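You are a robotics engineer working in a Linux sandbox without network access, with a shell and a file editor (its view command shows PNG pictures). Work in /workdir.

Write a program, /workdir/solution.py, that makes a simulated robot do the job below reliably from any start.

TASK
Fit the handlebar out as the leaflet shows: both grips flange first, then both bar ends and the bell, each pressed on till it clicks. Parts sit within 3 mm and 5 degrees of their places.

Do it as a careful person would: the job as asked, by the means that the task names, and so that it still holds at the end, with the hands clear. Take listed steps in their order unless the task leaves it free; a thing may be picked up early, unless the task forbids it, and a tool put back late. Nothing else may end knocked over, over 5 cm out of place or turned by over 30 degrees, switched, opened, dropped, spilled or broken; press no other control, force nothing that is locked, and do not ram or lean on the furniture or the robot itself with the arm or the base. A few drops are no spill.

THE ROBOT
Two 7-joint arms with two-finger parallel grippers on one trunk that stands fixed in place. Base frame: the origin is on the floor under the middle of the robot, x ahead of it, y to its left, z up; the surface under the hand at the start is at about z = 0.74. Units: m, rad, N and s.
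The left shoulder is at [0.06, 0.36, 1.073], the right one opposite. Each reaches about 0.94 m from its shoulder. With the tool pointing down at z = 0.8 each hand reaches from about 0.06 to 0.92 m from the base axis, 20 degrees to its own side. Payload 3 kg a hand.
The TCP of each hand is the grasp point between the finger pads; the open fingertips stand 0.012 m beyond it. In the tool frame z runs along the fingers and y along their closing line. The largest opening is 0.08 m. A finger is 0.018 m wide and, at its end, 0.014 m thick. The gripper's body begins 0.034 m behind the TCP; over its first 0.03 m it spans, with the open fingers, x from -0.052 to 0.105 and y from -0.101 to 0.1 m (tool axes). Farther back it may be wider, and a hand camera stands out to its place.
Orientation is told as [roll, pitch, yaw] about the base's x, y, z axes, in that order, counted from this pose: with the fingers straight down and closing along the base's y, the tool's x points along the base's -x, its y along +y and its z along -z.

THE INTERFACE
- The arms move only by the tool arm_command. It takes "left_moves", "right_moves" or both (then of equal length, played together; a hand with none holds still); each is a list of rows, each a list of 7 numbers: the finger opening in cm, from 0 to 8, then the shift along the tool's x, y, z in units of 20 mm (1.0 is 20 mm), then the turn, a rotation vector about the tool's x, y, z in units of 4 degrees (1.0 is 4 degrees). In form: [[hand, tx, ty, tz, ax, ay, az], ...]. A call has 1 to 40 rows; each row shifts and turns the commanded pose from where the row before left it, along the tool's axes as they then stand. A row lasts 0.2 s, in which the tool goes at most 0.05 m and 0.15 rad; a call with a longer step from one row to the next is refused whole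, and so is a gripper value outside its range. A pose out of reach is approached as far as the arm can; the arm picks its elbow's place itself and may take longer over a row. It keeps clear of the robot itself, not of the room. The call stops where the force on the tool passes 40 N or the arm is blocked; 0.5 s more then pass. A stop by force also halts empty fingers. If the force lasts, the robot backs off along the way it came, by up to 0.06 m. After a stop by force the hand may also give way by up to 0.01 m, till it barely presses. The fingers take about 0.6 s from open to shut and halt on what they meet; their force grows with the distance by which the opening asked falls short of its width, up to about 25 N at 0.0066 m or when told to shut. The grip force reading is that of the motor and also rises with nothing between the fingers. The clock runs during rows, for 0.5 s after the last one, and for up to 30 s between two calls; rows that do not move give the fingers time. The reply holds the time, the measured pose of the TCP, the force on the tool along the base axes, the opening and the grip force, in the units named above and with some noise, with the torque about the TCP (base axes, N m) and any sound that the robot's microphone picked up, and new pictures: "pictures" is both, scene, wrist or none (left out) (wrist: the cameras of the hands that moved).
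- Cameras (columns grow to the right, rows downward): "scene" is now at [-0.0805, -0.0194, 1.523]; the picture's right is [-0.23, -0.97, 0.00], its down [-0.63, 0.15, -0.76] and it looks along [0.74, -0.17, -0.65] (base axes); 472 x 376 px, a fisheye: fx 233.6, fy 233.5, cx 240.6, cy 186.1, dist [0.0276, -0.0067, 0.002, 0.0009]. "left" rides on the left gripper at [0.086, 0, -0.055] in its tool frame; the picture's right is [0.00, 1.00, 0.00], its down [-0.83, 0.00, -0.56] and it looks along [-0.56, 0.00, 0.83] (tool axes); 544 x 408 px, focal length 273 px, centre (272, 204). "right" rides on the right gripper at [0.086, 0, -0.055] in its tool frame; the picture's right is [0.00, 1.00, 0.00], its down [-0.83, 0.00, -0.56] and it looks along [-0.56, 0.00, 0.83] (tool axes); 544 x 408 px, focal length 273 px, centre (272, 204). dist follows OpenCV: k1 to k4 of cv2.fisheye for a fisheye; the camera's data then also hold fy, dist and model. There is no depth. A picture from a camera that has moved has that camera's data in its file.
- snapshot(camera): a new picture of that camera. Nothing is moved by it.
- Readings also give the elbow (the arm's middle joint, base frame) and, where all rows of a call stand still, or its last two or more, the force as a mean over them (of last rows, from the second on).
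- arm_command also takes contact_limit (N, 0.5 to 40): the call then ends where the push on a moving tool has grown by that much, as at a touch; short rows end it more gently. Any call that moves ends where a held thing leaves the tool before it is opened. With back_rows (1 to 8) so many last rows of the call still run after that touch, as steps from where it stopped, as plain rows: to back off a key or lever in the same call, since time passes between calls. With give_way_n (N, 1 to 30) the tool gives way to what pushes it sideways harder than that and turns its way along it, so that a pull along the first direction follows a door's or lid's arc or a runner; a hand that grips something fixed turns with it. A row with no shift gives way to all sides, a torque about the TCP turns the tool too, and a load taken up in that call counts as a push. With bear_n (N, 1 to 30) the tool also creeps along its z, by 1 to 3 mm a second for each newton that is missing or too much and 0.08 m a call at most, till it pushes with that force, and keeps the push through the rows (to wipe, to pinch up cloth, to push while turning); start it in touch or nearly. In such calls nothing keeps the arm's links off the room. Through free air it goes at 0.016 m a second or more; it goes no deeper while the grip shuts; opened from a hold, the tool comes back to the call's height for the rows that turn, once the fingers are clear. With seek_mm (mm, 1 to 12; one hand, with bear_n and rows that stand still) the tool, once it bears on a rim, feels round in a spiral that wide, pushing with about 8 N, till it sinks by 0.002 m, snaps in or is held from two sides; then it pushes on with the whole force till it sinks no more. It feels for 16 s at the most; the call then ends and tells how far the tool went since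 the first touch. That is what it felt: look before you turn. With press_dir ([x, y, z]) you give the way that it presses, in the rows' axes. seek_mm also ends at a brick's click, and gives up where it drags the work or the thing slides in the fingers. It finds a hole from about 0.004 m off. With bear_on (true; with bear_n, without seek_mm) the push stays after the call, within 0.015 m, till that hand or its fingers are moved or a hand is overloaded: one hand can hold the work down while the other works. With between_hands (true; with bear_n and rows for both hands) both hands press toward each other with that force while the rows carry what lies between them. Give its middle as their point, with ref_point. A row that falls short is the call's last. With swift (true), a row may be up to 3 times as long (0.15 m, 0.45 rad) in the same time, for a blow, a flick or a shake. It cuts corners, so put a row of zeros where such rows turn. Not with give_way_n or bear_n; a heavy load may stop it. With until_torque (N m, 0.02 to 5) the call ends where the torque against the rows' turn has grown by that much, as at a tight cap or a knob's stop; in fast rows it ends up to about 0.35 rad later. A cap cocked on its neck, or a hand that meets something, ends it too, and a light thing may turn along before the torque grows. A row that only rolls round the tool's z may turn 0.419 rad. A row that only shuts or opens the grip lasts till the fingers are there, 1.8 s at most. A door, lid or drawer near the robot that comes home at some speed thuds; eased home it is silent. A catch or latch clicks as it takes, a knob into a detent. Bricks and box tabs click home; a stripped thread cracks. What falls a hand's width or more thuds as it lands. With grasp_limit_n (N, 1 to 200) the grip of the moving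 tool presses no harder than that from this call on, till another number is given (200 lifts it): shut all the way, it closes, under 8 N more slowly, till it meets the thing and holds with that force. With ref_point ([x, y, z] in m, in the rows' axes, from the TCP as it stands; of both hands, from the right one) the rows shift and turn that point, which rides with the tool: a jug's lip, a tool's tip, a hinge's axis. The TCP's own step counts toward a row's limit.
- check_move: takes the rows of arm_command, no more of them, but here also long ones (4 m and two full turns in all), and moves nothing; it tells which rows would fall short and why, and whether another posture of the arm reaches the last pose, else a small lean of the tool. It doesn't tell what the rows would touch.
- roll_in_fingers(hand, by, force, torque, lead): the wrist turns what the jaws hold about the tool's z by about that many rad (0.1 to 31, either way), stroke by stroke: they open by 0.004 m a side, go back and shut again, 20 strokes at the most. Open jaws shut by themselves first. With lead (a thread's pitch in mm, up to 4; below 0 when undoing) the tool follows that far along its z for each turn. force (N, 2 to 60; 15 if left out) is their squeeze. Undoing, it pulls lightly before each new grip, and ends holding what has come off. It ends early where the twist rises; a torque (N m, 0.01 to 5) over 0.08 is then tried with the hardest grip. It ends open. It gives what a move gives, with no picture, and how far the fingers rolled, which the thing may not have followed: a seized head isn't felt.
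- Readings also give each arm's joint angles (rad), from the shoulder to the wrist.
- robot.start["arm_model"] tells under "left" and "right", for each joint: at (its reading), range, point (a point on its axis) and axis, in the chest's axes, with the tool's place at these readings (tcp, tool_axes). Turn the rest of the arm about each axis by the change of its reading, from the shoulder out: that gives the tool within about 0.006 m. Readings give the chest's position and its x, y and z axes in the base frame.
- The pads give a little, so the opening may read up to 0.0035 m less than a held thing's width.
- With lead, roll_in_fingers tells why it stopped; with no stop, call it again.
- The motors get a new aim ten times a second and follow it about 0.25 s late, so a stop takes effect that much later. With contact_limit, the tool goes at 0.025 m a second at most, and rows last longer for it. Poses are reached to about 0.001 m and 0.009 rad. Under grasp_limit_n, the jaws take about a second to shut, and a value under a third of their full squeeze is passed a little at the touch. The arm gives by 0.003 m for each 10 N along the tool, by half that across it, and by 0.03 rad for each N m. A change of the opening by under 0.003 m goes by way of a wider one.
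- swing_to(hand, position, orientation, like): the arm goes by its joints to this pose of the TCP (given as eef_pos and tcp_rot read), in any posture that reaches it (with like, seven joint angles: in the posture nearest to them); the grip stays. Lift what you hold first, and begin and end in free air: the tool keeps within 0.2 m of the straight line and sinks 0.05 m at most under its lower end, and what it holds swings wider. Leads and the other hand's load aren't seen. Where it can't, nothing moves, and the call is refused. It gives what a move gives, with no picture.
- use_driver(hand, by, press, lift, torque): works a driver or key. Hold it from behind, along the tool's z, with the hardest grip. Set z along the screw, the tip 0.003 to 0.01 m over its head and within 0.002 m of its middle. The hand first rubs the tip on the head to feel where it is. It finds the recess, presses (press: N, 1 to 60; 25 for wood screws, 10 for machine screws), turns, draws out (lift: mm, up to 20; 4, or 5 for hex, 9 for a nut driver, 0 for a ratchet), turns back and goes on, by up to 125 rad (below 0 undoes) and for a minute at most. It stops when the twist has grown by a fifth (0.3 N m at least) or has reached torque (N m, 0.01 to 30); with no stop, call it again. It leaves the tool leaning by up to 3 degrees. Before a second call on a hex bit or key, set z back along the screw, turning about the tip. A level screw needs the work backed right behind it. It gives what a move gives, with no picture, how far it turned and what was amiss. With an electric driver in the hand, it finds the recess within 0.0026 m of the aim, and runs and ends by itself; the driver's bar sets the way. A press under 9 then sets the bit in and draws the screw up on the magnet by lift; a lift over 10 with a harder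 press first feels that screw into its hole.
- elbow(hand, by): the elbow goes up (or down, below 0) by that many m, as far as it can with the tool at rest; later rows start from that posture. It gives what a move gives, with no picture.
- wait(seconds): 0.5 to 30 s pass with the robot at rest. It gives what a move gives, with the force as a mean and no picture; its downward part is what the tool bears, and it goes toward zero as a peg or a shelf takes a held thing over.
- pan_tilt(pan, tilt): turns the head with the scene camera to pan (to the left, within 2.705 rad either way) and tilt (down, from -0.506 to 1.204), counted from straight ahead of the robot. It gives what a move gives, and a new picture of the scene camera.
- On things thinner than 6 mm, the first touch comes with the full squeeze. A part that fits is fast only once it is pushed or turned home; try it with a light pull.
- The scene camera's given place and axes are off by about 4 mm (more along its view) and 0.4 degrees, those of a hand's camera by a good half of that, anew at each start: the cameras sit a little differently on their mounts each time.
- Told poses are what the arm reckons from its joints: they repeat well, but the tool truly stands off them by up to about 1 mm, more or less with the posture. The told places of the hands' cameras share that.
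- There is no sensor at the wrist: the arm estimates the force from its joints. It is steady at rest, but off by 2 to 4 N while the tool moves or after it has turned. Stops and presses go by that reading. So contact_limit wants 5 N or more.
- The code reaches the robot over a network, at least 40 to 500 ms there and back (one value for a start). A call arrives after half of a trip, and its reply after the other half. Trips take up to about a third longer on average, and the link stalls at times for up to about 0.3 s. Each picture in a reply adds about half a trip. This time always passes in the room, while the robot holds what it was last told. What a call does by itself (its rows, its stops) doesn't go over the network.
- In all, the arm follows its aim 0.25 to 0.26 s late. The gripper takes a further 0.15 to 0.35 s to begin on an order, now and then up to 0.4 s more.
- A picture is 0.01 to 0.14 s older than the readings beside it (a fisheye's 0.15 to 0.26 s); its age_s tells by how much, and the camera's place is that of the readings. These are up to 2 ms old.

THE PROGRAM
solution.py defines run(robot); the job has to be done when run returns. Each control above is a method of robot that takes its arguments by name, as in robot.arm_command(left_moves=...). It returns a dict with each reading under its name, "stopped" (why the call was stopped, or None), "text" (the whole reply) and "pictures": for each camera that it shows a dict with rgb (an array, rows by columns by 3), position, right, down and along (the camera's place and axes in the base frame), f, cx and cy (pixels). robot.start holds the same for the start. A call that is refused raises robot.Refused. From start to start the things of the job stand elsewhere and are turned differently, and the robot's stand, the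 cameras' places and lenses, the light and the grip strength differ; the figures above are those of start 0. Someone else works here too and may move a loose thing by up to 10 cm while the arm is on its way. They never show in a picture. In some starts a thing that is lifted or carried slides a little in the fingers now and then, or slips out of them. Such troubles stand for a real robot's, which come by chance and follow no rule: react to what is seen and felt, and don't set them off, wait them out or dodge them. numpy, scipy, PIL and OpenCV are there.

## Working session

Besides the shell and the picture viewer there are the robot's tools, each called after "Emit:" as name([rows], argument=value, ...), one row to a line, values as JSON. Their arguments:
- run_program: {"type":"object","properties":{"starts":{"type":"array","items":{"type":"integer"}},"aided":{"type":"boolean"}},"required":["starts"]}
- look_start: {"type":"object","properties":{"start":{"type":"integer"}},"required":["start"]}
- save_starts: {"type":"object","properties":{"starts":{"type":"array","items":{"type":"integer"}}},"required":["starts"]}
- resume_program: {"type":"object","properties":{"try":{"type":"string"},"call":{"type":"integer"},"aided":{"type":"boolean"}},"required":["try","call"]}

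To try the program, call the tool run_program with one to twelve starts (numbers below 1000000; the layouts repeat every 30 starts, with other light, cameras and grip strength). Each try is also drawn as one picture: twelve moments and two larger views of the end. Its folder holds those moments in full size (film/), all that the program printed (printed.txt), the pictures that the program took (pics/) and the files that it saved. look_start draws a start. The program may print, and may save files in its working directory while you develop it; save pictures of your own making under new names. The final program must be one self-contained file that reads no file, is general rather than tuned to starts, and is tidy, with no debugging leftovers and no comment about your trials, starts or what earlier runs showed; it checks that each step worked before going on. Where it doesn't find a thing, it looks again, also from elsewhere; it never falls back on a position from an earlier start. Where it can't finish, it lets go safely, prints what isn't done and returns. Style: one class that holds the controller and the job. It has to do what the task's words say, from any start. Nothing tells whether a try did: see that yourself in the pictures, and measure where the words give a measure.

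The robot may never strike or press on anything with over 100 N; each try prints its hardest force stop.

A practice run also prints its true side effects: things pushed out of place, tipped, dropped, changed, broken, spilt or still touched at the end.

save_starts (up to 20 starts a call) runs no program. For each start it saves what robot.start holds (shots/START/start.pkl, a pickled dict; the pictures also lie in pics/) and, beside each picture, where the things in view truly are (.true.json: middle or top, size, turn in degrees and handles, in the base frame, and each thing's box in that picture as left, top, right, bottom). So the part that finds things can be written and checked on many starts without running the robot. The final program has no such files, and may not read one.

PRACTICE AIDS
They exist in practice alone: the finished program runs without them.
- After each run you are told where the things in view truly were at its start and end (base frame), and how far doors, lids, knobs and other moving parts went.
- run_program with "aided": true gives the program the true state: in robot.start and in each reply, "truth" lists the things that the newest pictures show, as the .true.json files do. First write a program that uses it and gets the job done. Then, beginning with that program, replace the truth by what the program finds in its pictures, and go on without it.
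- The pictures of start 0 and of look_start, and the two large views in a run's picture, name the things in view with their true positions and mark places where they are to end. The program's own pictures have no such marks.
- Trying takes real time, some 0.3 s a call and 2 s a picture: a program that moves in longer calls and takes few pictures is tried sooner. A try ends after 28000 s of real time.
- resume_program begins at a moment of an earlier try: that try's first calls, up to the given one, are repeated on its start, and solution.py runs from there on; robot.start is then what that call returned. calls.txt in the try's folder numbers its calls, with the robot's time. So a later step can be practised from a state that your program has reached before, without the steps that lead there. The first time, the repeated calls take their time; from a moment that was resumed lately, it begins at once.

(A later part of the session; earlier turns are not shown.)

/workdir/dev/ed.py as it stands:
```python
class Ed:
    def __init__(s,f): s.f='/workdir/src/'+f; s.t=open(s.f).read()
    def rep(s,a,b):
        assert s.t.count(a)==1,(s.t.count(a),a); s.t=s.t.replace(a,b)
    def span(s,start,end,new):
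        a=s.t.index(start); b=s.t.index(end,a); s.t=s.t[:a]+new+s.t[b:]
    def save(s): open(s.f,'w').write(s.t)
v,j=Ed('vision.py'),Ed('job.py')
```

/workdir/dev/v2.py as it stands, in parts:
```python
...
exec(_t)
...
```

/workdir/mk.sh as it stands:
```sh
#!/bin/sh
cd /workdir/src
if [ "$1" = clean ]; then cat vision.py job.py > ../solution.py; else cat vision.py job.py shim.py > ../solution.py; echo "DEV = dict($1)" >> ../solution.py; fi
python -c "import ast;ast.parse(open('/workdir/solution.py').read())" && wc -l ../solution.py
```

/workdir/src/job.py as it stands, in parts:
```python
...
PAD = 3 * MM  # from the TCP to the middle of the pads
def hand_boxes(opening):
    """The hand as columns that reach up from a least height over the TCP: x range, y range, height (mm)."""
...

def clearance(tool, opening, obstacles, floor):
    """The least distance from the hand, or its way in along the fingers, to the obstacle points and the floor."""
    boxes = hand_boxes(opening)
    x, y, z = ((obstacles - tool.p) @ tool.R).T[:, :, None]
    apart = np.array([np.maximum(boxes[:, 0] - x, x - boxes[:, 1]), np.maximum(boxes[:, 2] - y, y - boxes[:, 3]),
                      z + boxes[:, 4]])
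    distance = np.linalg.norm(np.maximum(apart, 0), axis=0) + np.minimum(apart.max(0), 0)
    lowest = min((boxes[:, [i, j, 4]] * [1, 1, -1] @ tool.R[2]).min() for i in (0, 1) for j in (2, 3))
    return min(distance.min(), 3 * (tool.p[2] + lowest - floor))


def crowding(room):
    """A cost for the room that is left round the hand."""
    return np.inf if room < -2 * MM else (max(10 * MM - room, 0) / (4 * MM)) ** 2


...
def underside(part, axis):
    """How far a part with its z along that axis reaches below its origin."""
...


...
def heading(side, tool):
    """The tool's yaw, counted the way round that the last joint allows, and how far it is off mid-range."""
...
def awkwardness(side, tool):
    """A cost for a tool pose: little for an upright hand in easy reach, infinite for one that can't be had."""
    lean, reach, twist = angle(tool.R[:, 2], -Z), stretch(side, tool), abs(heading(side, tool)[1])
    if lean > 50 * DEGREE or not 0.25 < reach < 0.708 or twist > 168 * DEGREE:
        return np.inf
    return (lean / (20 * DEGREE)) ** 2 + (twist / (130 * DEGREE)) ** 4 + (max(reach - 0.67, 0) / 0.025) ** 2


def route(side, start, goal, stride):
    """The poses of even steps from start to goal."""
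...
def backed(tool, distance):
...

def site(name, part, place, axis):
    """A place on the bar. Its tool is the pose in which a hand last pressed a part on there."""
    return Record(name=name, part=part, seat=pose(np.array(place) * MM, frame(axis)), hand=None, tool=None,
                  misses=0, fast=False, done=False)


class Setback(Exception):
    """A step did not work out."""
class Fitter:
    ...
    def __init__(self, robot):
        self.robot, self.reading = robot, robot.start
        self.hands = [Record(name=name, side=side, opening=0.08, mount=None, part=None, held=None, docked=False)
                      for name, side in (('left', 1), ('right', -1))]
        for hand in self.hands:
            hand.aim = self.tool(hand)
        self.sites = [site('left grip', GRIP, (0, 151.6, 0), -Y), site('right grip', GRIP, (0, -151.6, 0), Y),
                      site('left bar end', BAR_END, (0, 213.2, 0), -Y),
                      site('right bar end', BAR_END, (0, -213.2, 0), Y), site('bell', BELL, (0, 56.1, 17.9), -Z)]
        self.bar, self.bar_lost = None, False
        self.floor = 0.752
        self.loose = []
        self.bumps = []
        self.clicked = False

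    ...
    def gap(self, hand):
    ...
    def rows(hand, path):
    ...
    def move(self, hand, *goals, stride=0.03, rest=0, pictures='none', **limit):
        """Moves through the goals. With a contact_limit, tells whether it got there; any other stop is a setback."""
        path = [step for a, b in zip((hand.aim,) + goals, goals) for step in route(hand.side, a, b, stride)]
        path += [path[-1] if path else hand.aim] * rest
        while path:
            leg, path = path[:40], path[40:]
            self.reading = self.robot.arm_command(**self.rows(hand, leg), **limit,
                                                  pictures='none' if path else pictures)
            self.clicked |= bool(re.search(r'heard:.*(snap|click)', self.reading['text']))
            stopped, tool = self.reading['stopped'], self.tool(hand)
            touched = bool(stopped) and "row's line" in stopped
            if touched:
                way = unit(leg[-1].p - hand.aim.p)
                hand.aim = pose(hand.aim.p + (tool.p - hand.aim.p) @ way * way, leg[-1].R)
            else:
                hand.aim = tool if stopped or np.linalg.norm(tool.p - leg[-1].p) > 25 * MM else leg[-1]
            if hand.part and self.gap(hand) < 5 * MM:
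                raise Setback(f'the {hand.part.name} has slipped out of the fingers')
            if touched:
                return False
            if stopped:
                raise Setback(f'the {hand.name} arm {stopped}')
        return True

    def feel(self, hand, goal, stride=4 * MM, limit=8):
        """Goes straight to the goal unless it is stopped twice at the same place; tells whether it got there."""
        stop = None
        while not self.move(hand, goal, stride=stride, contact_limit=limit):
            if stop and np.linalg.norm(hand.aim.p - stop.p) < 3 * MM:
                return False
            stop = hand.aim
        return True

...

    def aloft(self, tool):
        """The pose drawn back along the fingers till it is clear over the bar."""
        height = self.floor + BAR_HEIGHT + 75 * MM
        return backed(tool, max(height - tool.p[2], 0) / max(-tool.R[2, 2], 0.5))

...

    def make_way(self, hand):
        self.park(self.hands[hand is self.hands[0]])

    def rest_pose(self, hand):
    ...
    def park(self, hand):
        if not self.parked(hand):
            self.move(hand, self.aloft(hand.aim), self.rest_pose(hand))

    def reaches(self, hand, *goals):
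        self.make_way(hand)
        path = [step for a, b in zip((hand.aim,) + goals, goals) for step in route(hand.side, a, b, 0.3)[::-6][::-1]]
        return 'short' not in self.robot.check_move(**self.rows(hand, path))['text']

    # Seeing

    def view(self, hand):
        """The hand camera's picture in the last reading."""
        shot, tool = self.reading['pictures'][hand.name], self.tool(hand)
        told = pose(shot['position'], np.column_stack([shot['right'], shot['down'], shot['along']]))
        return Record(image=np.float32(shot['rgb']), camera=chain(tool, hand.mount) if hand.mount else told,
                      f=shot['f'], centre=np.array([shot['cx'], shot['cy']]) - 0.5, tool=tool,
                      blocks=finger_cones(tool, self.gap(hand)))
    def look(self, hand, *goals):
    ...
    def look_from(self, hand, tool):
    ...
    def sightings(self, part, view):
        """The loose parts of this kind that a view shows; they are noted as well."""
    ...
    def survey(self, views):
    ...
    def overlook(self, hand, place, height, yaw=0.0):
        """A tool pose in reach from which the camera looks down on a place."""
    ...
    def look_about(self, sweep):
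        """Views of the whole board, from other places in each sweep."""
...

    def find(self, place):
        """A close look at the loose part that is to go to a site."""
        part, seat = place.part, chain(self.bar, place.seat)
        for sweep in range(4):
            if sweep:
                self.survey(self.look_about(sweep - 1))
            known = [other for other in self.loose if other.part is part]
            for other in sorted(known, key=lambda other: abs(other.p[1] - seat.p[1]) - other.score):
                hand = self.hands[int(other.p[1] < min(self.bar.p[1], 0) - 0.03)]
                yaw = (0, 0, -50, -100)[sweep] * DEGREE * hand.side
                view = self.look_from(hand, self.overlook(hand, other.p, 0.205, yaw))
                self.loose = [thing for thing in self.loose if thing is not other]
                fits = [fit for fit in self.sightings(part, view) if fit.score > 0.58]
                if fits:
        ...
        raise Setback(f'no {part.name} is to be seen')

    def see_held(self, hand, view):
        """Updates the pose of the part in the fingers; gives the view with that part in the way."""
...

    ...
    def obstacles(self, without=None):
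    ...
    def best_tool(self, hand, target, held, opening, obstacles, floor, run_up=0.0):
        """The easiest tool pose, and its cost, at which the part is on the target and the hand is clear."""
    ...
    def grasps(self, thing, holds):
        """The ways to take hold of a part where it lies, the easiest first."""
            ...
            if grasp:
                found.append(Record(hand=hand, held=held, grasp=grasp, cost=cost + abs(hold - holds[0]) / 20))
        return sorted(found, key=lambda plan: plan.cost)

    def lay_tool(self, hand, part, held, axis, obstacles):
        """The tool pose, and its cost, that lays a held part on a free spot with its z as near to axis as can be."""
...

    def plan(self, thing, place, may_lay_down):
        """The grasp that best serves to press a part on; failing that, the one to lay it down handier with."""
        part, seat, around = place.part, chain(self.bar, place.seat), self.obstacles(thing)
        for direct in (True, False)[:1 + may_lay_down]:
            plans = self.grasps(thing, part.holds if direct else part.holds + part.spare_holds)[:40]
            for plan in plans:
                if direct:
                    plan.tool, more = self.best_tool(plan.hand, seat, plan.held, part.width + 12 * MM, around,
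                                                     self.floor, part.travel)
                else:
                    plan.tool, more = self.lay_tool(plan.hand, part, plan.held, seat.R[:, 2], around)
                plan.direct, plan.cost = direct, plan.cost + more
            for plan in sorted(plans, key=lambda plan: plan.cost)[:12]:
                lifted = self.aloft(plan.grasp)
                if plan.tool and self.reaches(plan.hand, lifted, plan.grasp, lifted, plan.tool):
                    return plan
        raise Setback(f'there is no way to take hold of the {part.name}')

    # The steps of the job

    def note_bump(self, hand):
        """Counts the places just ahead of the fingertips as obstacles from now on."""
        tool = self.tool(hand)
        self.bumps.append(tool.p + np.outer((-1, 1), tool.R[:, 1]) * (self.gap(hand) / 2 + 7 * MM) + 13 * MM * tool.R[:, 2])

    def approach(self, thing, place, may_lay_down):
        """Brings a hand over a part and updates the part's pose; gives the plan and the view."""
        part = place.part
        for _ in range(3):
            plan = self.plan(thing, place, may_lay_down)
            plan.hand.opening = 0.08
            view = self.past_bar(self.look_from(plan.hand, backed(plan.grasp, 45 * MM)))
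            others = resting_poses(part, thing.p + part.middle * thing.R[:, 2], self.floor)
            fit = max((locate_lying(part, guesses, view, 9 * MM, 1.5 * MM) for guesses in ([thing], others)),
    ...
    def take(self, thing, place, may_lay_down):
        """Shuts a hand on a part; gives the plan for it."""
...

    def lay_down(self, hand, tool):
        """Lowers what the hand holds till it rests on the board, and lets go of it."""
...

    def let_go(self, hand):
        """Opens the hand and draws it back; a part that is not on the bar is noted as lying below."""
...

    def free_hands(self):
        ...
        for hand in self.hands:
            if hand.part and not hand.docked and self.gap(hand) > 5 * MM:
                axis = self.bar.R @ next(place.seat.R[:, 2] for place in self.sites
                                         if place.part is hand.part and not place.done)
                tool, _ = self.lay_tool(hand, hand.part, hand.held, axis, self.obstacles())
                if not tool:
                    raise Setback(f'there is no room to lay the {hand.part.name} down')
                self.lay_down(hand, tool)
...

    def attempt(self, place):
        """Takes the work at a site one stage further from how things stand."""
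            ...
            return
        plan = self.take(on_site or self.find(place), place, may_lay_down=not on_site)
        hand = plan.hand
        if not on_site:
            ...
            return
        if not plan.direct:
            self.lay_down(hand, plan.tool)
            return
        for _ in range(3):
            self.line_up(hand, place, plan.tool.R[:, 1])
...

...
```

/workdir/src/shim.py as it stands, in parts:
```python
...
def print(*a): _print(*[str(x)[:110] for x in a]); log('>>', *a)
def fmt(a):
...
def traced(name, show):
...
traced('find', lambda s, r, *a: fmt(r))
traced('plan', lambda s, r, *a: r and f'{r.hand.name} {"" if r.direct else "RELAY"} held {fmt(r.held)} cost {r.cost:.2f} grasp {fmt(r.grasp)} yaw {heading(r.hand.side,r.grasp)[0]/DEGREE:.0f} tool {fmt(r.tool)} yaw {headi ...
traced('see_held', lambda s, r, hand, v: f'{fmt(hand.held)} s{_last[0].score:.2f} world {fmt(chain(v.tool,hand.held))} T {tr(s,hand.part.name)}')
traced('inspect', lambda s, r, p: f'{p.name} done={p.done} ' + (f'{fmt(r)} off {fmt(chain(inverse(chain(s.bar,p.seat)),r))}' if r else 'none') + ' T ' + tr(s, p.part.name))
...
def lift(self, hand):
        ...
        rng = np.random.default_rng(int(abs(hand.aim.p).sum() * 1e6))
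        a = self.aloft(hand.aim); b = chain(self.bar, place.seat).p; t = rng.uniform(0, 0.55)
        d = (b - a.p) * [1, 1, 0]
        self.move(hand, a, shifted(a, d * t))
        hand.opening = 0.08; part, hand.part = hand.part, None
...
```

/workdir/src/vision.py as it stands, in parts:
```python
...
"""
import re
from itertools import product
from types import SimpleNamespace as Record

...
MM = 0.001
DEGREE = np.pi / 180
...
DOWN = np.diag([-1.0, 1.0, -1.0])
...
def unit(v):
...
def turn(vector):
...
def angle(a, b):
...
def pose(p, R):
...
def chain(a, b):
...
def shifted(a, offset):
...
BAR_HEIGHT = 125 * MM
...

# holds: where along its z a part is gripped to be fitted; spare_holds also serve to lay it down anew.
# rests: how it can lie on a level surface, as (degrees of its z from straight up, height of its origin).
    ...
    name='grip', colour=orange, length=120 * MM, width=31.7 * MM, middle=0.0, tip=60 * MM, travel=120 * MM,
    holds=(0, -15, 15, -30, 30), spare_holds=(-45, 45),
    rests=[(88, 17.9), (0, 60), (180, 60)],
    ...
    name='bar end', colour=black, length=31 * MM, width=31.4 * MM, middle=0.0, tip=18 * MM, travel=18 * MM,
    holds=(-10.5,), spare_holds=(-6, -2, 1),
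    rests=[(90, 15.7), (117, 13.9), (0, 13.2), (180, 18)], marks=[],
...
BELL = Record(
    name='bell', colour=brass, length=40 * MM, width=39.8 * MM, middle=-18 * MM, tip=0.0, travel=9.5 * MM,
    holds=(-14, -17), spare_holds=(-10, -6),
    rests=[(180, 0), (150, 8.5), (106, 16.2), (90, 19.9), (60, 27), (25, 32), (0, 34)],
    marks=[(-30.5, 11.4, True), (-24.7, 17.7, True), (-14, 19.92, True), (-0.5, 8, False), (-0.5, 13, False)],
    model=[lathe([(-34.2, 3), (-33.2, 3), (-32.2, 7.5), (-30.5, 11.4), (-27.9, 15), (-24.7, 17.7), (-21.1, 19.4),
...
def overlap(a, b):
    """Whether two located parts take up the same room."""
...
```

View /workdir/tmp/m.png

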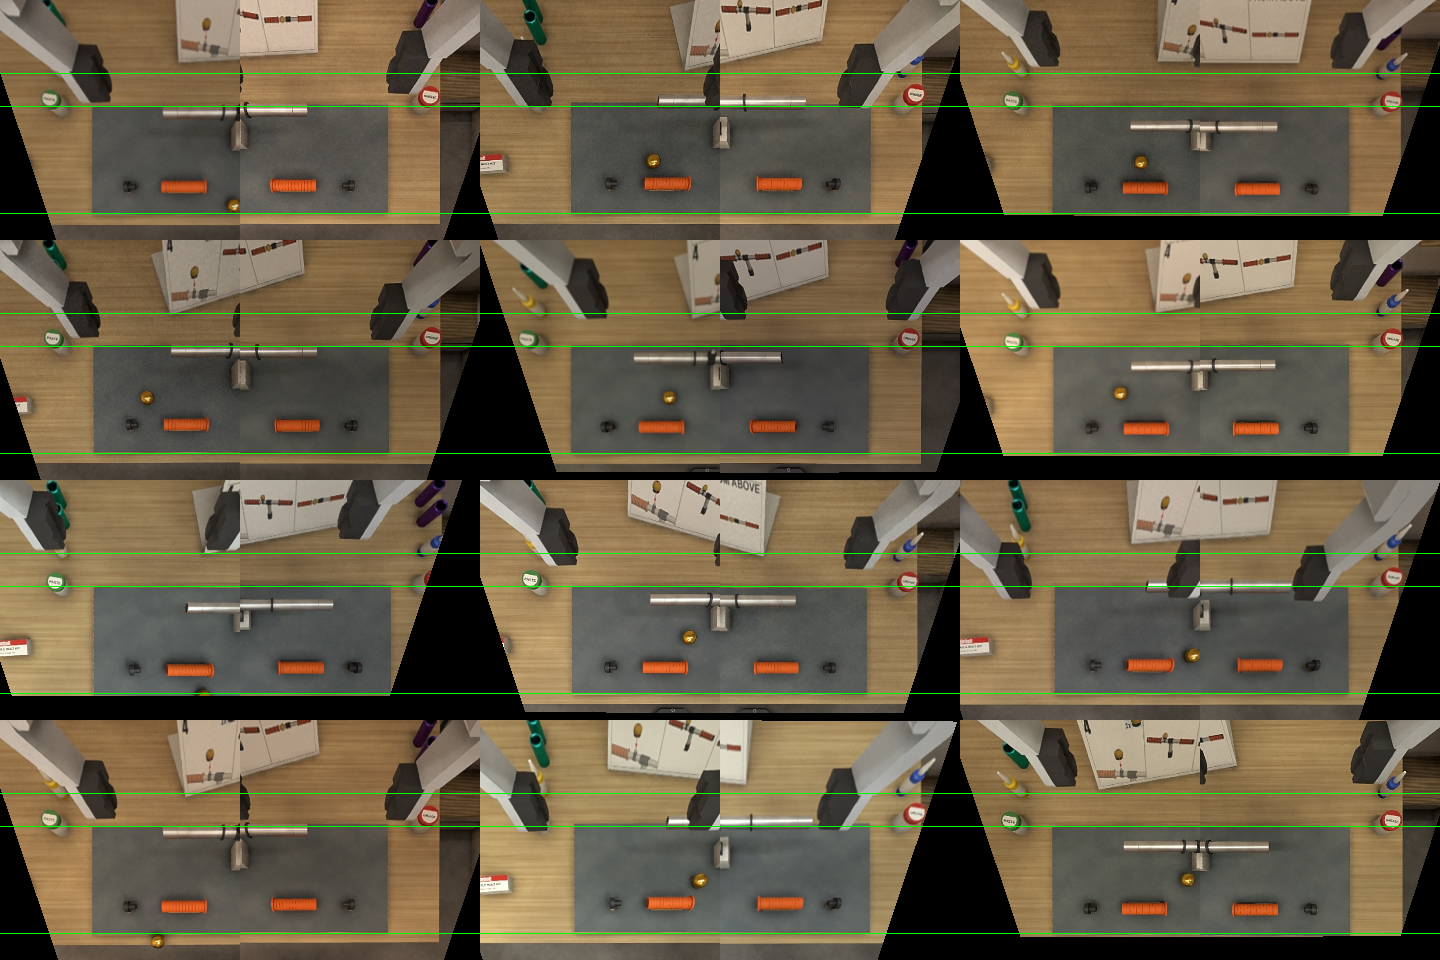

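```bash
cd /workdir; cat > tmp/e.py <<'E'
exec(open('/workdir/dev/ed.py').read())
j.span("def clearance(","def crowding(",'''def lowest(tool, opening):
    """The height of the hand's lowest corner."""
    boxes = hand_boxes(opening)
    return tool.p[2] + min((boxes[:, [i, j, 4]] * [1, 1, -1] @ tool.R[2]).min() for i in (0, 1) for j in (2, 3))


def clearance(tool, opening, obstacles, floor):
    """The least distance from the hand, or its way in along the fingers, to the obstacle points and the floor."""
    boxes = hand_boxes(opening)
    x, y, z = ((obstacles - tool.p) @ tool.R).T[:, :, None]
    apart = np.array([np.maximum(boxes[:, 0] - x, x - boxes[:, 1]), np.maximum(boxes[:, 2] - y, y - boxes[:, 3]),
                      z + boxes[:, 4]])
    distance = np.linalg.norm(np.maximum(apart, 0), axis=0) + np.minimum(apart.max(0), 0)
    return min(distance.min(), 3 * (lowest(tool, opening) - floor))


''')
j.rep("if lean > 50 * DEGREE or not","if lean > 72 * DEGREE or not")
j.rep('''def site(name''','''def laying(part, held):
    """A cost and a tool pose that set a held part down at the origin, tilted as near as can be to how it goes on."""
    options = []
    for lean in np.arange(-70, 71, 2.5) * DEGREE:
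        R = DOWN @ turn(lean * Y)
        axis = R @ held.R[:, 2]
        tool = pose(underside(part, axis) * Z - part.middle * axis * [1, 1, 0] - R @ held.p, R)
        fall = max(4 * MM - lowest(tool, 0.08), 0)
        cost = abs(angle(axis, Z) / DEGREE - part.tilt) + (lean / (20 * DEGREE)) ** 2 + (fall / (6 * MM)) ** 2
        options.append((cost, shifted(tool, fall * Z)))
    return min(options, key=lambda option: option[0])


def site(name''')
j.span("            stopped, tool = self.reading['stopped']","    def feel(",'''            stopped, tool = self.reading['stopped'], self.tool(hand)
            touched = bool(stopped) and "row's line" in stopped
            short = 'out of reach' in self.reading['text'] or np.linalg.norm(tool.p - leg[-1].p) > 25 * MM
            if touched:
                way = unit(leg[-1].p - hand.aim.p)
                hand.aim = pose(hand.aim.p + (tool.p - hand.aim.p) @ way * way, leg[-1].R)
            else:
                hand.aim = tool if stopped or short else leg[-1]
            if hand.part and self.gap(hand) < 5 * MM:
                raise Setback(f'the {hand.part.name} has slipped out of the fingers')
            if touched:
                return False
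            if stopped or short and not self.reading.get('pictures'):
                raise Setback(f"the {hand.name} arm {stopped or 'fell short'}")
        return True

''')
j.span("    def aloft(self","    def make_way(",'''    def way_out(self, tool):
        """The poses by which a hand is drawn back along its fingers and then up, till it is clear over the bar."""
        height = max(self.floor + BAR_HEIGHT + 75 * MM, tool.p[2])
        back = backed(tool, min(height - tool.p[2], 0.1))
        return [back, pose([*back.p[:2], height], tool.R)] * (height > tool.p[2]).item()

    def way(self, start, goal):
        """The poses by which a hand goes up, across and down to the goal."""
        return self.way_out(start) + self.way_out(goal)[::-1] + [goal]

    def travel(self, hand, goal, **options):
        self.make_way(hand)
        self.move(hand, *self.way(hand.aim, goal), **options)

''')
j.rep("        return [back, pose([*back.p[:2], height], tool.R)] * (height > tool.p[2]).item()","        return [back, pose([*back.p[:2], height], tool.R)] if height > tool.p[2] else []")
j.rep("self.move(hand, self.aloft(hand.aim), self.rest_pose(hand))","self.move(hand, *self.way(hand.aim, self.rest_pose(hand)))")
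j.span("    def reaches(self","    # Seeing",'''    def reaches(self, hand, *goals):
        """Whether the arm could travel to the goals one after the other."""
        self.make_way(hand)
        corners = [at for start, goal in zip((hand.aim,) + goals, goals) for at in self.way(start, goal)]
        path = [step for a, b in zip([hand.aim] + corners, corners) for step in route(hand.side, a, b, 0.3)[::-6][::-1]]
        return 'short' not in self.robot.check_move(**self.rows(hand, path))['text']

''')
j.span("    def lay_tool(self","    # The steps of the job",'''    def plan(self, thing, place, may_lay_down):
        """The grasp that best serves to press a part on; failing that, the one to lay it down handier with."""
        part, seat, around = place.part, chain(self.bar, place.seat), self.obstacles(thing)
        plans = self.grasps(thing, part.holds)[:40]
        for plan in plans:
            plan.tool, more = self.best_tool(plan.hand, seat, plan.held, part.width + 12 * MM, around, self.floor,
                                             part.travel)
            plan.cost += more
        for plan in sorted(plans, key=lambda plan: plan.cost)[:12]:
            if plan.tool and self.reaches(plan.hand, plan.grasp, plan.tool):
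                return plan
        plans = self.grasps(thing, part.holds + part.spare_holds) if may_lay_down else []
        for plan in sorted(plans, key=lambda plan: plan.cost + laying(part, plan.held)[0])[:12]:
            if self.reaches(plan.hand, plan.grasp):
                return plan
        raise Setback(f'there is no way to take hold of the {part.name}')

    def lay_tool(self, hand):
        """The tool pose that lays the held part on a free spot, where it can only roll along the board."""
        board, around, options = self.board(), self.obstacles(), []
        level = laying(hand.part, hand.held)[1]
        for x, y, yaw in product((-0.14, -0.1), (0, -0.05, 0.05), np.arange(0, 360, 15) * DEGREE):
            spot = chain(board, pose([x, y, 0], turn(yaw * Z)))
            tool = chain(spot, level)
            room = np.linalg.norm((around - spot.p)[:, :2], axis=1).min() - hand.part.length / 2
            options.append((awkwardness(hand.side, tool) + crowding(min(room / 3, clearance(tool, 0.06, around, 0)))
                            + 4 * abs(tool.R[0, 1]) + 4 * hand.side * tool.R[1, 2], tool))
        for cost, tool in sorted(options, key=lambda option: option[0])[:30]:
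            if cost < np.inf and self.reaches(hand, tool):
                return tool
        raise Setback(f'there is no room to lay the {hand.part.name} down')

''')
j.rep("found.append(Record(hand=hand, held=held, grasp=grasp, cost=cost + abs(hold - holds[0]) / 20))","found.append(Record(hand=hand, held=held, grasp=grasp, tool=None, cost=cost + abs(hold - holds[0]) / 20))")
j.span("    def lay_down(self","    def let_go(",'''    def lay_down(self, hand):
        """Lowers what the hand holds onto the board."""
        with suppress(Setback):
            self.see_held(hand, self.look(hand, *self.way_out(hand.aim)))
        tool = self.lay_tool(hand)
        self.travel(hand, shifted(tool, 30 * MM * Z))
        self.feel(hand, shifted(tool, -min(10 * MM, lowest(tool, 0.08) - self.floor - 3 * MM) * Z), 2 * MM, 6)

''')
j.span("            if hand.part and not hand.docked and self.gap","    def attempt(",'''            if hand.part and not hand.docked and self.gap(hand) > 5 * MM:
                self.lay_down(hand)
            if hand.opening == 0:
                self.let_go(hand)

''')
j.rep("""        if not plan.direct:
            self.lay_down(hand, plan.tool)
            return
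""","""        if not plan.tool:
            return
""")
j.save()
v.rep("import re\n","import re\nfrom contextlib import suppress\n")
v.rep("# holds: where","# tilt: the degrees of its z from straight up once it is on the bar.\n# holds: where")
v.rep("    holds=(0, -15","    tilt=90, holds=(0, -15")
v.rep("    holds=(-10.5,)","    tilt=90, holds=(-10.5,)")
v.rep("    holds=(-14, -17)","    tilt=180, holds=(-14, -17)")
v.save()
s=Ed('shim.py')
s.span("traced('plan'","traced('see_held'",'''traced('plan', lambda s, r, *a: r and f'{r.hand.name} held {fmt(r.held)} cost {r.cost:.2f} grasp {fmt(r.grasp)} yaw {heading(r.hand.side,r.grasp)[0]/DEGREE:.0f} ' + (f'tool {fmt(r.tool)} yaw {heading(r.hand.side,r.tool)[0]/DEGREE:.0f}' if r.tool else 'RELAY'))
traced('lay_tool', lambda s, r, h: f'{fmt(r)} part {fmt(chain(r, h.held))}')
''')
s.rep("a = self.aloft(hand.aim); b","w = self.way_out(hand.aim); a = w[-1]; b")
s.rep("self.move(hand, a, shifted(a, d * t))","self.move(hand, *w, shifted(a, d * t))")
s.save()
E
python tmp/e.py; grep -n "aloft" src/*.py; ./mk.sh "done=4"; cat > tmp/a.py <<'E'
exec(open('/workdir/dev/v2.py').read())
for p in (-160,-150,-140,-130,130,140,150,160,90,-90,45):
    R=turn(p*DEGREE*Y); held=pose(PAD*Z+14*MM*R[:,2],R); t=time.time()
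    c,tool=laying(BELL,held); at=chain(tool,held)
    print(p,round(c,1),fmt(tool),fmt(at),round((at.p[2]-underside(BELL,at.R[:,2]))/MM,1),round(time.time()-t,3))
E
python tmp/a.py
```

```text
1180 ../solution.py
-160 109.6 [ 6.6  0.  30.7] t117.5 y180.0 [17.8  0.  31.1] t82.5 y0.0 9.1 0.004
-150 99.6 [ 6.7  0.  33.4] t115.0 y180.0 [17.9  0.  31. ] t95.0 y0.0 12.0 0.003
-140 89.6 [ 6.6  0.  30.7] t117.5 y180.0 [17.6  0.  26.3] t102.5 y0.0 9.1 0.003
-130 78.9 [ 6.3  0.  33.4] t115.0 y180.0 [16.3  0.  26.3] t115.0 y0.0 11.0 0.003
130 99.2 [-5.7  0.  28.9] t145.0 y0.0 [-17.9   0.   27.7] t85.0 y180.0 6.3 0.003
140 109.0 [-5.6  0.  28.9] t145.0 y0.0 [-17.4   0.   30.1] t75.0 y180.0 5.9 0.003
150 119.0 [-5.3  0.  28.9] t145.0 y0.0 [-16.3   0.   32.4] t65.0 y180.0 5.9 0.003
160 129.0 [-5.   0.  28.9] t145.0 y0.0 [-14.7   0.   34.5] t55.0 y180.0 5.8 0.003
90 58.7 [-5.   0.  28.9] t145.0 y0.0 [-14.7   0.   18.4] t125.0 y180.0 4.7 0.003
-90 39.7 [ 4.5  0.  30.7] t117.5 y180.0 [ 8.3  0.  16.9] t152.5 y0.0 9.4 0.003
45 15.7 [-2.5  0.  23.7] t147.5 y0.0 [-3.9  0.   7.5] t167.5 y180.0 4.3 0.003
```

Emit:
resume_program(try="015_start18", call=153, aided=true)

```text
start 18: the program ran to its end; ended at 534 s after 76 calls; force stops 0; side effects: none; picture: runs/017_start18/film.png
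truly, at the start (base frame, m): orange handlebar grip middle [0.636, 0.05, 0.775], turned -76.0 degrees; black bar end middle [0.636, 0.198, 0.775], turned -90.0 degrees; orange handlebar grip middle [0.636, -0.29, 0.775], turned -104.0 degrees; black bar end middle [0.636, -0.437, 0.775], turned -90.0 degrees; brass bell middle [0.665, -0.077, 0.768], turned 75.0 degrees; silver handlebar middle [0.776, -0.12, 0.828], turned -90.0 degrees
truly, at the end (base frame, m): orange handlebar grip middle [0.775, 0.032, 0.877], turned -180.0 degrees; orange handlebar grip middle [0.776, -0.272, 0.877], turned 1.0 degrees; black bar end middle [0.776, -0.329, 0.877], turned 1.0 degrees; brass bell middle [0.775, -0.064, 0.911], turned 122.0 degrees; white axle bolt pack middle [0.696, 0.55, 0.751], turned -86.0 degrees
All five parts are on.
```

```bash
cd /workdir; grep -vE "n1 \[|sightings|n3 \[|n4 \[" runs/017_start18/log.txt | cut -c1-200 | head -90
```

```text
#1 t343 l n11 pic [ 599.1  199.4 1111.4] [ 0.3 14.3  0.3] F [4.7, 0.0, -2.2] g80.0  
#2 t346 r n11 pic [ 601.6 -200.9 1110.3] [-0.4 14.8 -0.5] F [2.4, -2.2, -0.6] g80.0  
  = find_bar (1.0s) [ 775.1 -122.4  873.7] [ 0.1  0.9 -0.1] s0.75
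  = survey (3.0s) bell [630.9 -22.  782.7] t0.8 y125.1 s0.70; bar end [ 778.8 -148.8  765.6] t82.2 y89.3 s0.61
#3 t353 r n10 [ 400.1 -401.2 1048.7] [ 0.1  0.3 -0.3] F [1.3, -2.2, 0.4] g80.0  
#4 t356 l n11 pic [630.3 -22.7 953.1] [ 0.1  0.3 -0.1] F [4.4, -0.2, -1.7] g80.0  
  = find (1.4s) [629.6 -21.1 783.4] t11.6 y173.6 s0.81
#5 t364 l n17 [ 399.3  399.5 1048.3] [-0.2  0.3 -0.2] F [3.4, -1.9, -2.8] g80.0  
  = plan (2.3s) right held [-6.4  0.  -4.7] t140.0 y180.0 cost 3.42 grasp [632.1 -22.9 776.1] t146.5 y110.6 yaw 127 RELAY
#7 t370 r n29 pic [641.1 -48.  811. ] [-10.1 -32.  129.5] F [2.9, 1.5, 1.4] g80.0  
  = plan (2.1s) right held [ -8.5   0.  -11.7] t150.0 y180.0 cost 2.35 grasp [632.6 -24.1 769.5] t150.3 y71.6 yaw 70 RELAY
#9 t378 r n23 pic [625.4 -47.  806.3] [  1.6 -29.5  69. ] F [3.0, -0.5, 0.3] g80.0  
  = approach (5.4s) [631.9 -23.  784.1] t0.7 y-122.8 s0.81
#11 t382 r n8 L8 [631.2 -26.7 768.1] [  0.3 -30.4  69.7] F [-0.3, -0.7, -1.9] g52.0  
#12 t383 r n1 pic [631.3 -26.6 767.3] [  0.3 -30.4  69.7] F [-0.2, 0.1, -2.1] g52.0  
  = take (5.5s) [ -8.3   0.3 -11.6] t150.3 y179.4
#17 t389 r n5 L10 [628.  -32.1 786.7] [ -0.9 -29.9  70.3] F [-0.1, -0.4, 0.9] g37.9  
#18 t392 r n8 pic [609.3 -78.6 946.5] [ -0.9 -29.9  70.3] F [-1.8, -1.6, -0.2] g37.9  
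  = see_held (0.0s) [ -7.5  -0.6 -14.1] t151.8 y-178.5 s0.60 world [609.5 -79.2 962.5] t1.7 y-113.5 T bell [610. -77. 946.] t180
  = lay_tool (0.1s) [631.5 -72.2 782.1] t115.0 y-0.1 part [615.6 -71.6 781.2] t93.2 y179.2
#20 t400 r n36 [631.3 -74.5 809.7] [  0.2  64.8 179.8] F [0.7, -0.6, 2.0] g37.9  
#21 t404 r n16 L6 [630.9 -74.4 779.7] [  0.1  64.6 179.7] F [-1.6, -2.9, 1.6] g37.9 stopped in row 16 (right hand): TOUCH 
#22 t405 r n1 L6 [630.7 -74.8 780.4] [  0.3  64.7 179.8] F [0.3, -0.1, -0.6] g37.9  
  = lay_down (0.2s) 
#26 t418 r n40 [ 402.4 -390.8 1048. ] [0.2 2.2 5.3] F [-1.7, 0.0, 0.7] g58.0  
#28 t423 l n19 pic [629.7 -72.8 952.6] [ 0.1  0.3 -0.1] F [4.5, -1.0, -2.2] g80.0  
  = find (0.5s) [616.  -81.2 766.7] t88.1 y179.3 s0.63
  = plan (1.7s) left held [-17.   0.   3.] t90.0 y180.0 cost 0.53 grasp [633.1 -81.4 769.1] t178.1 y179.3 yaw -181 RELAY
#30 t433 l n32 pic [631.8 -81.2 813.2] [ -0.1  -2.2 179.3] F [0.3, -0.7, -0.2] g80.0  
  = approach (2.2s) [616.2 -81.  771. ] t91.3 y179.2 s0.63
#32 t437 l n8 L8 [630.1 -81.7 772.7] [ -0.1   1.  179.2] F [-0.8, 0.1, -0.8] g52.0  
#33 t438 l n1 pic [630.3 -81.6 773.1] [ -0.1   1.  179.2] F [-0.7, 0.3, -1.0] g52.0  
  = take (2.3s) [-16.2  -0.1   2.6] t89.7 y-179.9
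#37 t443 l n5 L10 [632.5 -81.3 795. ] [ -0.1   0.5 178.8] F [0.5, -0.3, -1.2] g38.4  
#38 t445 l n7 pic [632.  -81.3 948. ] [ -0.1   0.5 178.8] F [1.8, -0.1, -1.6] g38.4  
  = see_held (0.0s) [-16.5   0.    2.7] t89.5 y179.9 s0.82 world [615.6 -81.  945.2] t91.0 y178.9 T bell [631. -81. 946.] t90
  = lay_tool (0.1s) [ 630.3 -171.8  782.1] t115.0 y-0.1 part [ 625.8 -171.8  766.1] t155.5 y-179.9
#40 t449 l n17 [ 627.4 -172.   811.5] [ -0.2  64.8 179.4] F [1.8, 0.8, -2.5] g38.4  
#41 t453 l n16 L6 [ 626.6 -171.4  779.5] [ -0.2  64.7 179.4] F [2.4, -0.1, -0.7] g38.2  
  = lay_down (0.1s) 
#45 t466 l n40 [ 402.6  383.9 1044.1] [-0.1  2.4 -5.6] F [3.8, 0.5, -1.2] g58.3  
#47 t470 r n13 pic [ 629.6 -173.8  953.5] [ 0.   0.5 -0.3] F [-2.7, 1.4, -0.5] g58.0  
  = find (0.9s) [ 621.5 -174.8  750.2] t148.3 y-29.2 s0.73
  = plan (0.7s) right held [ 4.8  0.  16.2] t20.0 y0.0 cost 1.48 grasp [ 614.4 -171.1  765.1] t167.6 y-13.2 yaw 142 tool [775.  -67.  908.5] t160.6 y41.8 yaw 40
#49 t478 r n28 pic [ 604.2 -171.1  810. ] [ -5.1  11.2 141.2] F [1.5, 0.2, -0.1] g80.0  
  = plan (0.7s) right held [ 2.4  0.  16.8] t10.0 y0.0 cost 0.46 grasp [ 615.3 -171.8  768.6] t170.5 y95.3 yaw 100 tool [775.4 -66.7 908.6] t170.5 y54.4 yaw 50
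#51 t485 r n22 pic [ 615.6 -181.2  813.6] [-0.5 -9.5 99.9] F [-1.8, 2.8, 0.0] g80.0  
  = approach (2.4s) [ 614.9 -171.2  751.7] t179.8 y79.6 s0.73
#53 t489 r n8 L8 [ 614.1 -174.8  768.9] [  0.3 -10.2  99.8] F [0.1, 1.0, 1.8] g52.0  
#54 t490 r n1 pic [ 614.  -174.9  768.8] [  0.3 -10.2  99.8] F [-0.3, 1.3, 1.7] g52.0  
  = take (2.5s) [ 2.2 -0.6 17.2] t9.7 y-2.6
#58 t495 r n5 L10 [ 614.8 -174.8  789. ] [ 0.1 -8.6 99.8] F [1.1, -1.3, -0.2] g37.9  
#59 t499 r n16 pic [749.8 -14.7 955.9] [ 1.2 -8.8 49.6] F [-1.7, -0.1, 1.6] g37.9  
  = see_held (0.0s) [ 1.4 -0.  17.4] t9.7 y-0.3 s0.86 world [750.3 -13.5 938.5] t178.5 y-179.9 T bell [750. -14. 955.] t1
#60 t501 r n5 pic [833.6 -86.4 956.3] [ -0.8 -12.3  49.9] F [-0.3, -0.5, 2.2] g37.9  
  = see_held (0.0s) [ 1.3 -0.1 17.6] t10.0 y-1.0 s0.85 world [835.4 -84.7 938.8] t177.5 y26.9 T bell [834. -86. 955.] t3
  = see_bar (3.6s) [ 774.7 -120.7  877.6] [-0.4  0.2 -0.2] s0.77 T handlebar [ 776. -120.  828.] t0
#62 t507 r n2 [774.1 -68.8 928.8] [ 0.4 -9.6 49.6] F [-0.9, 0.5, 1.2] g37.9  
#64 t509 r n1 pic [774.2 -66.5 929.1] [ 0.4 -9.5 49.6] F [0.1, -0.4, 1.5] g37.9  
  = see_held (0.0s) [ 1.7  0.2 17.3] t10.0 y1.5 s0.84 world [774.8 -65.4 911.8] t179.2 y176.0 T bell [775. -66. 928.] t1
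  = has_slid (0.1s) False [ 1.3 -0.1 17.6] t10.0 y-1.0
#65 t511 r n8 L9 [774.1 -65.6 920.4] [ 0.4 -9.8 49.6] F [1.6, 2.1, 2.3] g37.9  
#66 t512 r n1 L10 [774.2 -65.1 919.7] [ 0.3 -9.9 49.7] F [1.4, 1.9, 6.6] g37.9  
  = press (0.0s) bell fast=True clicked=True
#74 t523 r n4 pic [749.6 -13.  960.6] [ 0.4 -9.2 49.7] F [-1.1, 0.7, 0.5] g58.0  
#75 t525 r n5 pic [833.  -84.7 959.3] [ -1.9 -12.7  50.3] F [-0.4, -0.6, 0.1] g58.0  
  = see_bar (3.4s) [ 774.5 -120.1  877.8] [-0.4 -1.7  0.1] s0.82 T handlebar [ 775. -120.  828.] t0
  = inspect (3.9s) bell done=True [774.9 -63.8 895.6] t179.4 y27.2 s0.81 off [ 1.  -0.  -0.3] t1.4 y-150.6 T bell [775. -64. 911.] t0
#76 t534 r n19 [ 399.  -401.1 1050.6] [ 0.   0.1 -0.3] F [0.4, -1.0, 0.1] g58.0  
>> All five parts are on.
```

```bash
cd /workdir; cat > tmp/e.py <<'E'
exec(open('/workdir/dev/ed.py').read())
j.span("    def find(self","    def see_held(",'''    def doubts(self, thing):
        """How often a hand has failed to get hold of this part at this place."""
        return sum(other.part is thing.part and overlap(other, thing) for other in self.missed)

    def find(self, place):
        """A close look at the loose part that is to go to a site. A doubtful one waits till more has been seen."""
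        part, seat = place.part, chain(self.bar, place.seat)
        for sweep in range(4):
            if sweep:
                self.survey(self.look_about(sweep - 1))
            known = [other for other in self.loose if other.part is part and min(self.doubts(other), 3) <= sweep]
            for other in sorted(known, key=lambda other: abs(other.p[1] - seat.p[1]) - other.score + self.doubts(other)):
                hand = self.hands[int(other.p[1] < min(self.bar.p[1], 0) - 0.03)]
                yaw = (0, 0, -50, -100)[sweep] * DEGREE * hand.side
                view = self.look_from(hand, self.overlook(hand, other.p, 0.205, yaw))
                self.loose = [thing for thing in self.loose if thing is not other]
                fits = [fit for fit in self.sightings(part, view)
                        if fit.score > 0.58 and min(self.doubts(fit), 3) <= sweep]
                if fits:
                    return min(fits, key=lambda fit: np.linalg.norm(fit.p - other.p) - fit.score + self.doubts(fit))
        raise Setback(f'no {part.name} is to be seen')

''')
j.rep("""        self.loose = []
        self.bumps = []
""","""        self.loose, self.missed, self.bumps = [], [], []
""")
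j.rep("""        plan = self.take(on_site or self.find(place), place, may_lay_down=not on_site)
""","""        thing = on_site or self.find(place)
        self.missed.append(thing)
        plan = self.take(thing, place, may_lay_down=not on_site)
        self.missed.pop()
""")
j.save()
E
python tmp/e.py; ./mk.sh "drop={'grip':1,'bar end':1,'bell':1}"
```

```text
1187 ../solution.py
```

Emit:
run_program(starts=[11,12,13,15,16,17], aided=true)

```text
start 11: the program ran to its end; ended at 729 s after 221 calls; force stops 0; side effects: hb grip r was dropped, not set down; hb grip l was dropped, not set down; picture: runs/018_start11/film.png
truly, at the start (base frame, m): orange handlebar grip middle [0.536, 0.2, 0.775], turned -79.0 degrees; black bar end middle [0.536, 0.347, 0.775], turned -90.0 degrees; orange handlebar grip middle [0.536, -0.14, 0.775], turned -101.0 degrees; black bar end middle [0.536, -0.287, 0.775], turned -90.0 degrees; brass bell middle [0.476, 0.069, 0.768], turned -21.0 degrees; silver handlebar middle [0.676, 0.03, 0.828], turned -90.0 degrees; handlebar kit board middle [0.616, 0.03, 0.766], turned -90.0 degrees
truly, at the end (base frame, m): orange handlebar grip middle [0.676, 0.183, 0.876], turned 2.0 degrees; black bar end middle [0.536, 0.347, 0.775], turned -90.0 degrees; orange handlebar grip middle [0.573, -0.136, 0.77], turned 91.0 degrees; black bar end middle [0.536, -0.288, 0.775], turned -90.0 degrees; brass bell middle [0.476, 0.069, 0.768], turned -21.0 degrees
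left grip: the grip has slipped out of the fingers
right grip: the grip has slipped out of the fingers
right grip: the hand met something beside the grip
right grip: the hand met something beside the grip
right grip: the hand met something beside the grip
right grip: there is no way to take hold of the grip
right grip: there is no way to take hold of the grip
right grip: there is no way to take hold of the grip
right grip: there is no way to take hold of the grip
right grip: there is no way to take hold of the grip
right grip: there is no way to take hold of the grip
right grip: there is no way to take hold of the grip
right grip: there is no way to take hold of the grip
right grip: there is no way to take hold of the grip
right grip: there is no way to take hold of the grip
Not done: right grip, left bar end, right bar end, bell

start 12: the program ran to its end; ended at 374 s after 111 calls; force stops 0; side effects: none; picture: runs/018_start12/film.png
truly, at the start (base frame, m): orange handlebar grip middle [0.636, 0.25, 0.775], turned -74.0 degrees; black bar end middle [0.636, 0.398, 0.775], turned -90.0 degrees; orange handlebar grip middle [0.636, -0.09, 0.775], turned -105.0 degrees; black bar end middle [0.636, -0.237, 0.775], turned -90.0 degrees; brass bell middle [0.693, 0.319, 0.768], turned -5.0 degrees; silver handlebar middle [0.776, 0.08, 0.828], turned -90.0 degrees
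truly, at the end (base frame, m): orange handlebar grip middle [0.636, 0.25, 0.775], turned -67.0 degrees; black bar end middle [0.636, 0.398, 0.775], turned -90.0 degrees; orange handlebar grip middle [0.776, -0.073, 0.876], turned 1.0 degrees; black bar end middle [0.636, -0.237, 0.776], turned -90.0 degrees; brass bell middle [0.693, 0.319, 0.768], turned -5.0 degrees
left grip: the grip has slipped out of the fingers
left grip: the handlebar is not seen clearly
left grip: the handlebar is not seen clearly
left grip: the handlebar is not seen clearly
left grip: the handlebar is not seen clearly
left grip: the handlebar is not seen clearly
left grip: the handlebar is not seen clearly
left grip: the handlebar is not seen clearly
left grip: the handlebar is not seen clearly
left grip: the handlebar is not seen clearly
left grip: the handlebar is not seen clearly
left grip: the handlebar is not seen clearly
left grip: the handlebar is not seen clearly
Not done: left grip, right grip, left bar end, right bar end, bell

start 13: the program ran to its end; ended at 1237 s after 404 calls; force stops 0; side effects: hb grip r was dropped, not set down; hb grip l was dropped, not set down; picture: runs/018_start13/film.png
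truly, at the start (base frame, m): orange handlebar grip middle [0.586, 0.1, 0.775], turned -78.0 degrees; black bar end middle [0.586, 0.248, 0.775], turned -90.0 degrees; orange handlebar grip middle [0.586, -0.24, 0.775], turned -101.0 degrees; black bar end middle [0.586, -0.387, 0.775], turned -90.0 degrees; brass bell middle [0.548, 0.192, 0.768], turned -1.0 degrees; silver handlebar middle [0.726, -0.07, 0.828], turned -90.0 degrees
truly, at the end (base frame, m): orange handlebar grip middle [0.726, 0.082, 0.877], turned -180.0 degrees; black bar end middle [0.726, 0.14, 0.877], turned 135.0 degrees; orange handlebar grip middle [0.726, -0.222, 0.877], turned -180.0 degrees; black bar end middle [0.726, -0.279, 0.877], turned 152.0 degrees; brass bell middle [0.723, 0.123, 0.768], turned -2.0 degrees; white axle bolt pack middle [0.646, 0.6, 0.751], turned -86.0 degrees
left grip: the grip has slipped out of the fingers
right grip: the grip has slipped out of the fingers
right grip: the hand met something beside the grip
right grip: the hand met something beside the grip
left bar end: the bar end has slipped out of the fingers
right bar end: the bar end has slipped out of the fingers
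bell: the bell has slipped out of the fingers
bell: there is no way to take hold of the bell
bell: there is no way to take hold of the bell
bell: there is no way to take hold of the bell
bell: there is no way to take hold of the bell
bell: there is no way to take hold of the bell
bell: there is no way to take hold of the bell
bell: the bell does not lie as it did
bell: there is no way to take hold of the bell
bell: there is no way to take hold of the bell
bell: there is no way to take hold of the bell
bell: there is no way to take hold of the bell
bell: there is no way to take hold of the bell
bell: there is no way to take hold of the bell
Not done: bell

start 15: the program ran to its end; ended at 2620 s after 1411 calls; force stops 0; side effects: hb grip r was dropped, not set down; hb grip l was dropped, not set down; picture: runs/018_start15/film.png
truly, at the start (base frame, m): orange handlebar grip middle [0.586, 0.05, 0.775], turned -74.0 degrees; black bar end middle [0.586, 0.198, 0.775], turned -90.0 degrees; orange handlebar grip middle [0.586, -0.29, 0.775], turned -106.0 degrees; black bar end middle [0.586, -0.437, 0.775], turned -90.0 degrees; brass bell middle [0.663, 0.059, 0.768], turned 13.0 degrees; silver handlebar middle [0.726, -0.12, 0.828], turned -90.0 degrees; handlebar kit board middle [0.666, -0.12, 0.766], turned -90.0 degrees
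truly, at the end (base frame, m): orange handlebar grip middle [0.726, 0.034, 0.877], turned 0.0 degrees; black bar end middle [0.726, 0.092, 0.877], turned 9.0 degrees; orange handlebar grip middle [0.727, -0.27, 0.877], turned -180.0 degrees; black bar end middle [0.727, -0.327, 0.877], turned 178.0 degrees; brass bell middle [0.638, -0.19, 0.768], turned 166.0 degrees; white axle bolt pack middle [0.646, 0.55, 0.751], turned -86.0 degrees
left grip: the grip has slipped out of the fingers
left grip: it did not click
right grip: the grip has slipped out of the fingers
right grip: the grip does not come free
left bar end: the bar end has slipped out of the fingers
right bar end: the bar end has slipped out of the fingers
bell: the bell has slipped out of the fingers
bell: it did not click
bell: it did not click
bell: it did not click
bell: the bell does not lie as it did
bell: it did not click
bell: it did not click
bell: it did not click
bell: it did not click
bell: it did not click
bell: it did not click
bell: it did not click
bell: the bell is not between the fingers
bell: the bell is not between the fingers
Not done: bell

start 16: the program ran to its end; ended at 1147 s after 397 calls; force stops 0; side effects: hb grip l was dropped, not set down; hb grip r was dropped, not set down; picture: runs/018_start16/film.png
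truly, at the start (base frame, m): orange handlebar grip middle [0.586, 0.1, 0.775], turned -74.0 degrees; black bar end middle [0.586, 0.247, 0.775], turned -90.0 degrees; orange handlebar grip middle [0.586, -0.24, 0.775], turned -105.0 degrees; black bar end middle [0.586, -0.387, 0.775], turned -90.0 degrees; brass bell middle [0.655, 0.153, 0.768], turned -175.0 degrees; silver handlebar middle [0.726, -0.07, 0.828], turned -90.0 degrees
truly, at the end (base frame, m): orange handlebar grip middle [0.724, 0.08, 0.877], turned -179.0 degrees; black bar end middle [0.669, 0.001, 0.768], turned -3.0 degrees; orange handlebar grip middle [0.728, -0.224, 0.877], turned -179.0 degrees; brass bell middle [0.656, 0.152, 0.768], turned -175.0 degrees; white axle bolt pack middle [0.646, 0.6, 0.751], turned -86.0 degrees
left grip: the grip has slipped out of the fingers
right grip: the grip has slipped out of the fingers
right grip: it did not click
left bar end: the bar end has slipped out of the fingers
right bar end: the bar end has slipped out of the fingers
right bar end: there is no way to take hold of the bar end
right bar end: there is no way to take hold of the bar end
right bar end: there is no way to take hold of the bar end
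right bar end: there is no way to take hold of the bar end
right bar end: there is no way to take hold of the bar end
right bar end: there is no way to take hold of the bar end
right bar end: there is no way to take hold of the bar end
right bar end: no bar end is to be seen
right bar end: there is no way to take hold of the bar end
right bar end: there is no way to take hold of the bar end
right bar end: there is no way to take hold of the bar end
right bar end: there is no way to take hold of the bar end
right bar end: there is no way to take hold of the bar end
Not done: right bar end, bell

start 17: the program ran to its end; ended at 823 s after 244 calls; force stops 0; side effects: hb grip r was dropped, not set down; hb grip l was dropped, not set down; picture: runs/018_start17/film.png
truly, at the start (base frame, m): orange handlebar grip middle [0.636, 0.15, 0.775], turned -75.0 degrees; black bar end middle [0.636, 0.297, 0.775], turned -90.0 degrees; orange handlebar grip middle [0.636, -0.19, 0.775], turned -105.0 degrees; black bar end middle [0.636, -0.337, 0.775], turned -90.0 degrees; brass bell middle [0.69, 0.028, 0.768], turned 156.0 degrees; silver handlebar middle [0.776, -0.02, 0.828], turned -90.0 degrees
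truly, at the end (base frame, m): orange handlebar grip middle [0.776, 0.133, 0.876], turned -180.0 degrees; black bar end middle [0.636, 0.297, 0.776], turned -90.0 degrees; orange handlebar grip middle [0.959, -0.266, 0.758], turned -28.0 degrees; black bar end middle [0.636, -0.337, 0.776], turned -90.0 degrees; brass bell middle [0.69, 0.028, 0.768], turned 156.0 degrees
left grip: the grip has slipped out of the fingers
right grip: the grip has slipped out of the fingers
right grip: there is no way to take hold of the grip
right grip: there is no way to take hold of the grip
right grip: there is no way to take hold of the grip
right grip: no grip is to be seen
right grip: no grip is to be seen
right grip: no grip is to be seen
right grip: no grip is to be seen
right grip: no grip is to be seen
right grip: no grip is to be seen
right grip: no grip is to be seen
right grip: no grip is to be seen
right grip: no grip is to be seen
right grip: no grip is to be seen
Not done: right grip, left bar end, right bar end, bell
```

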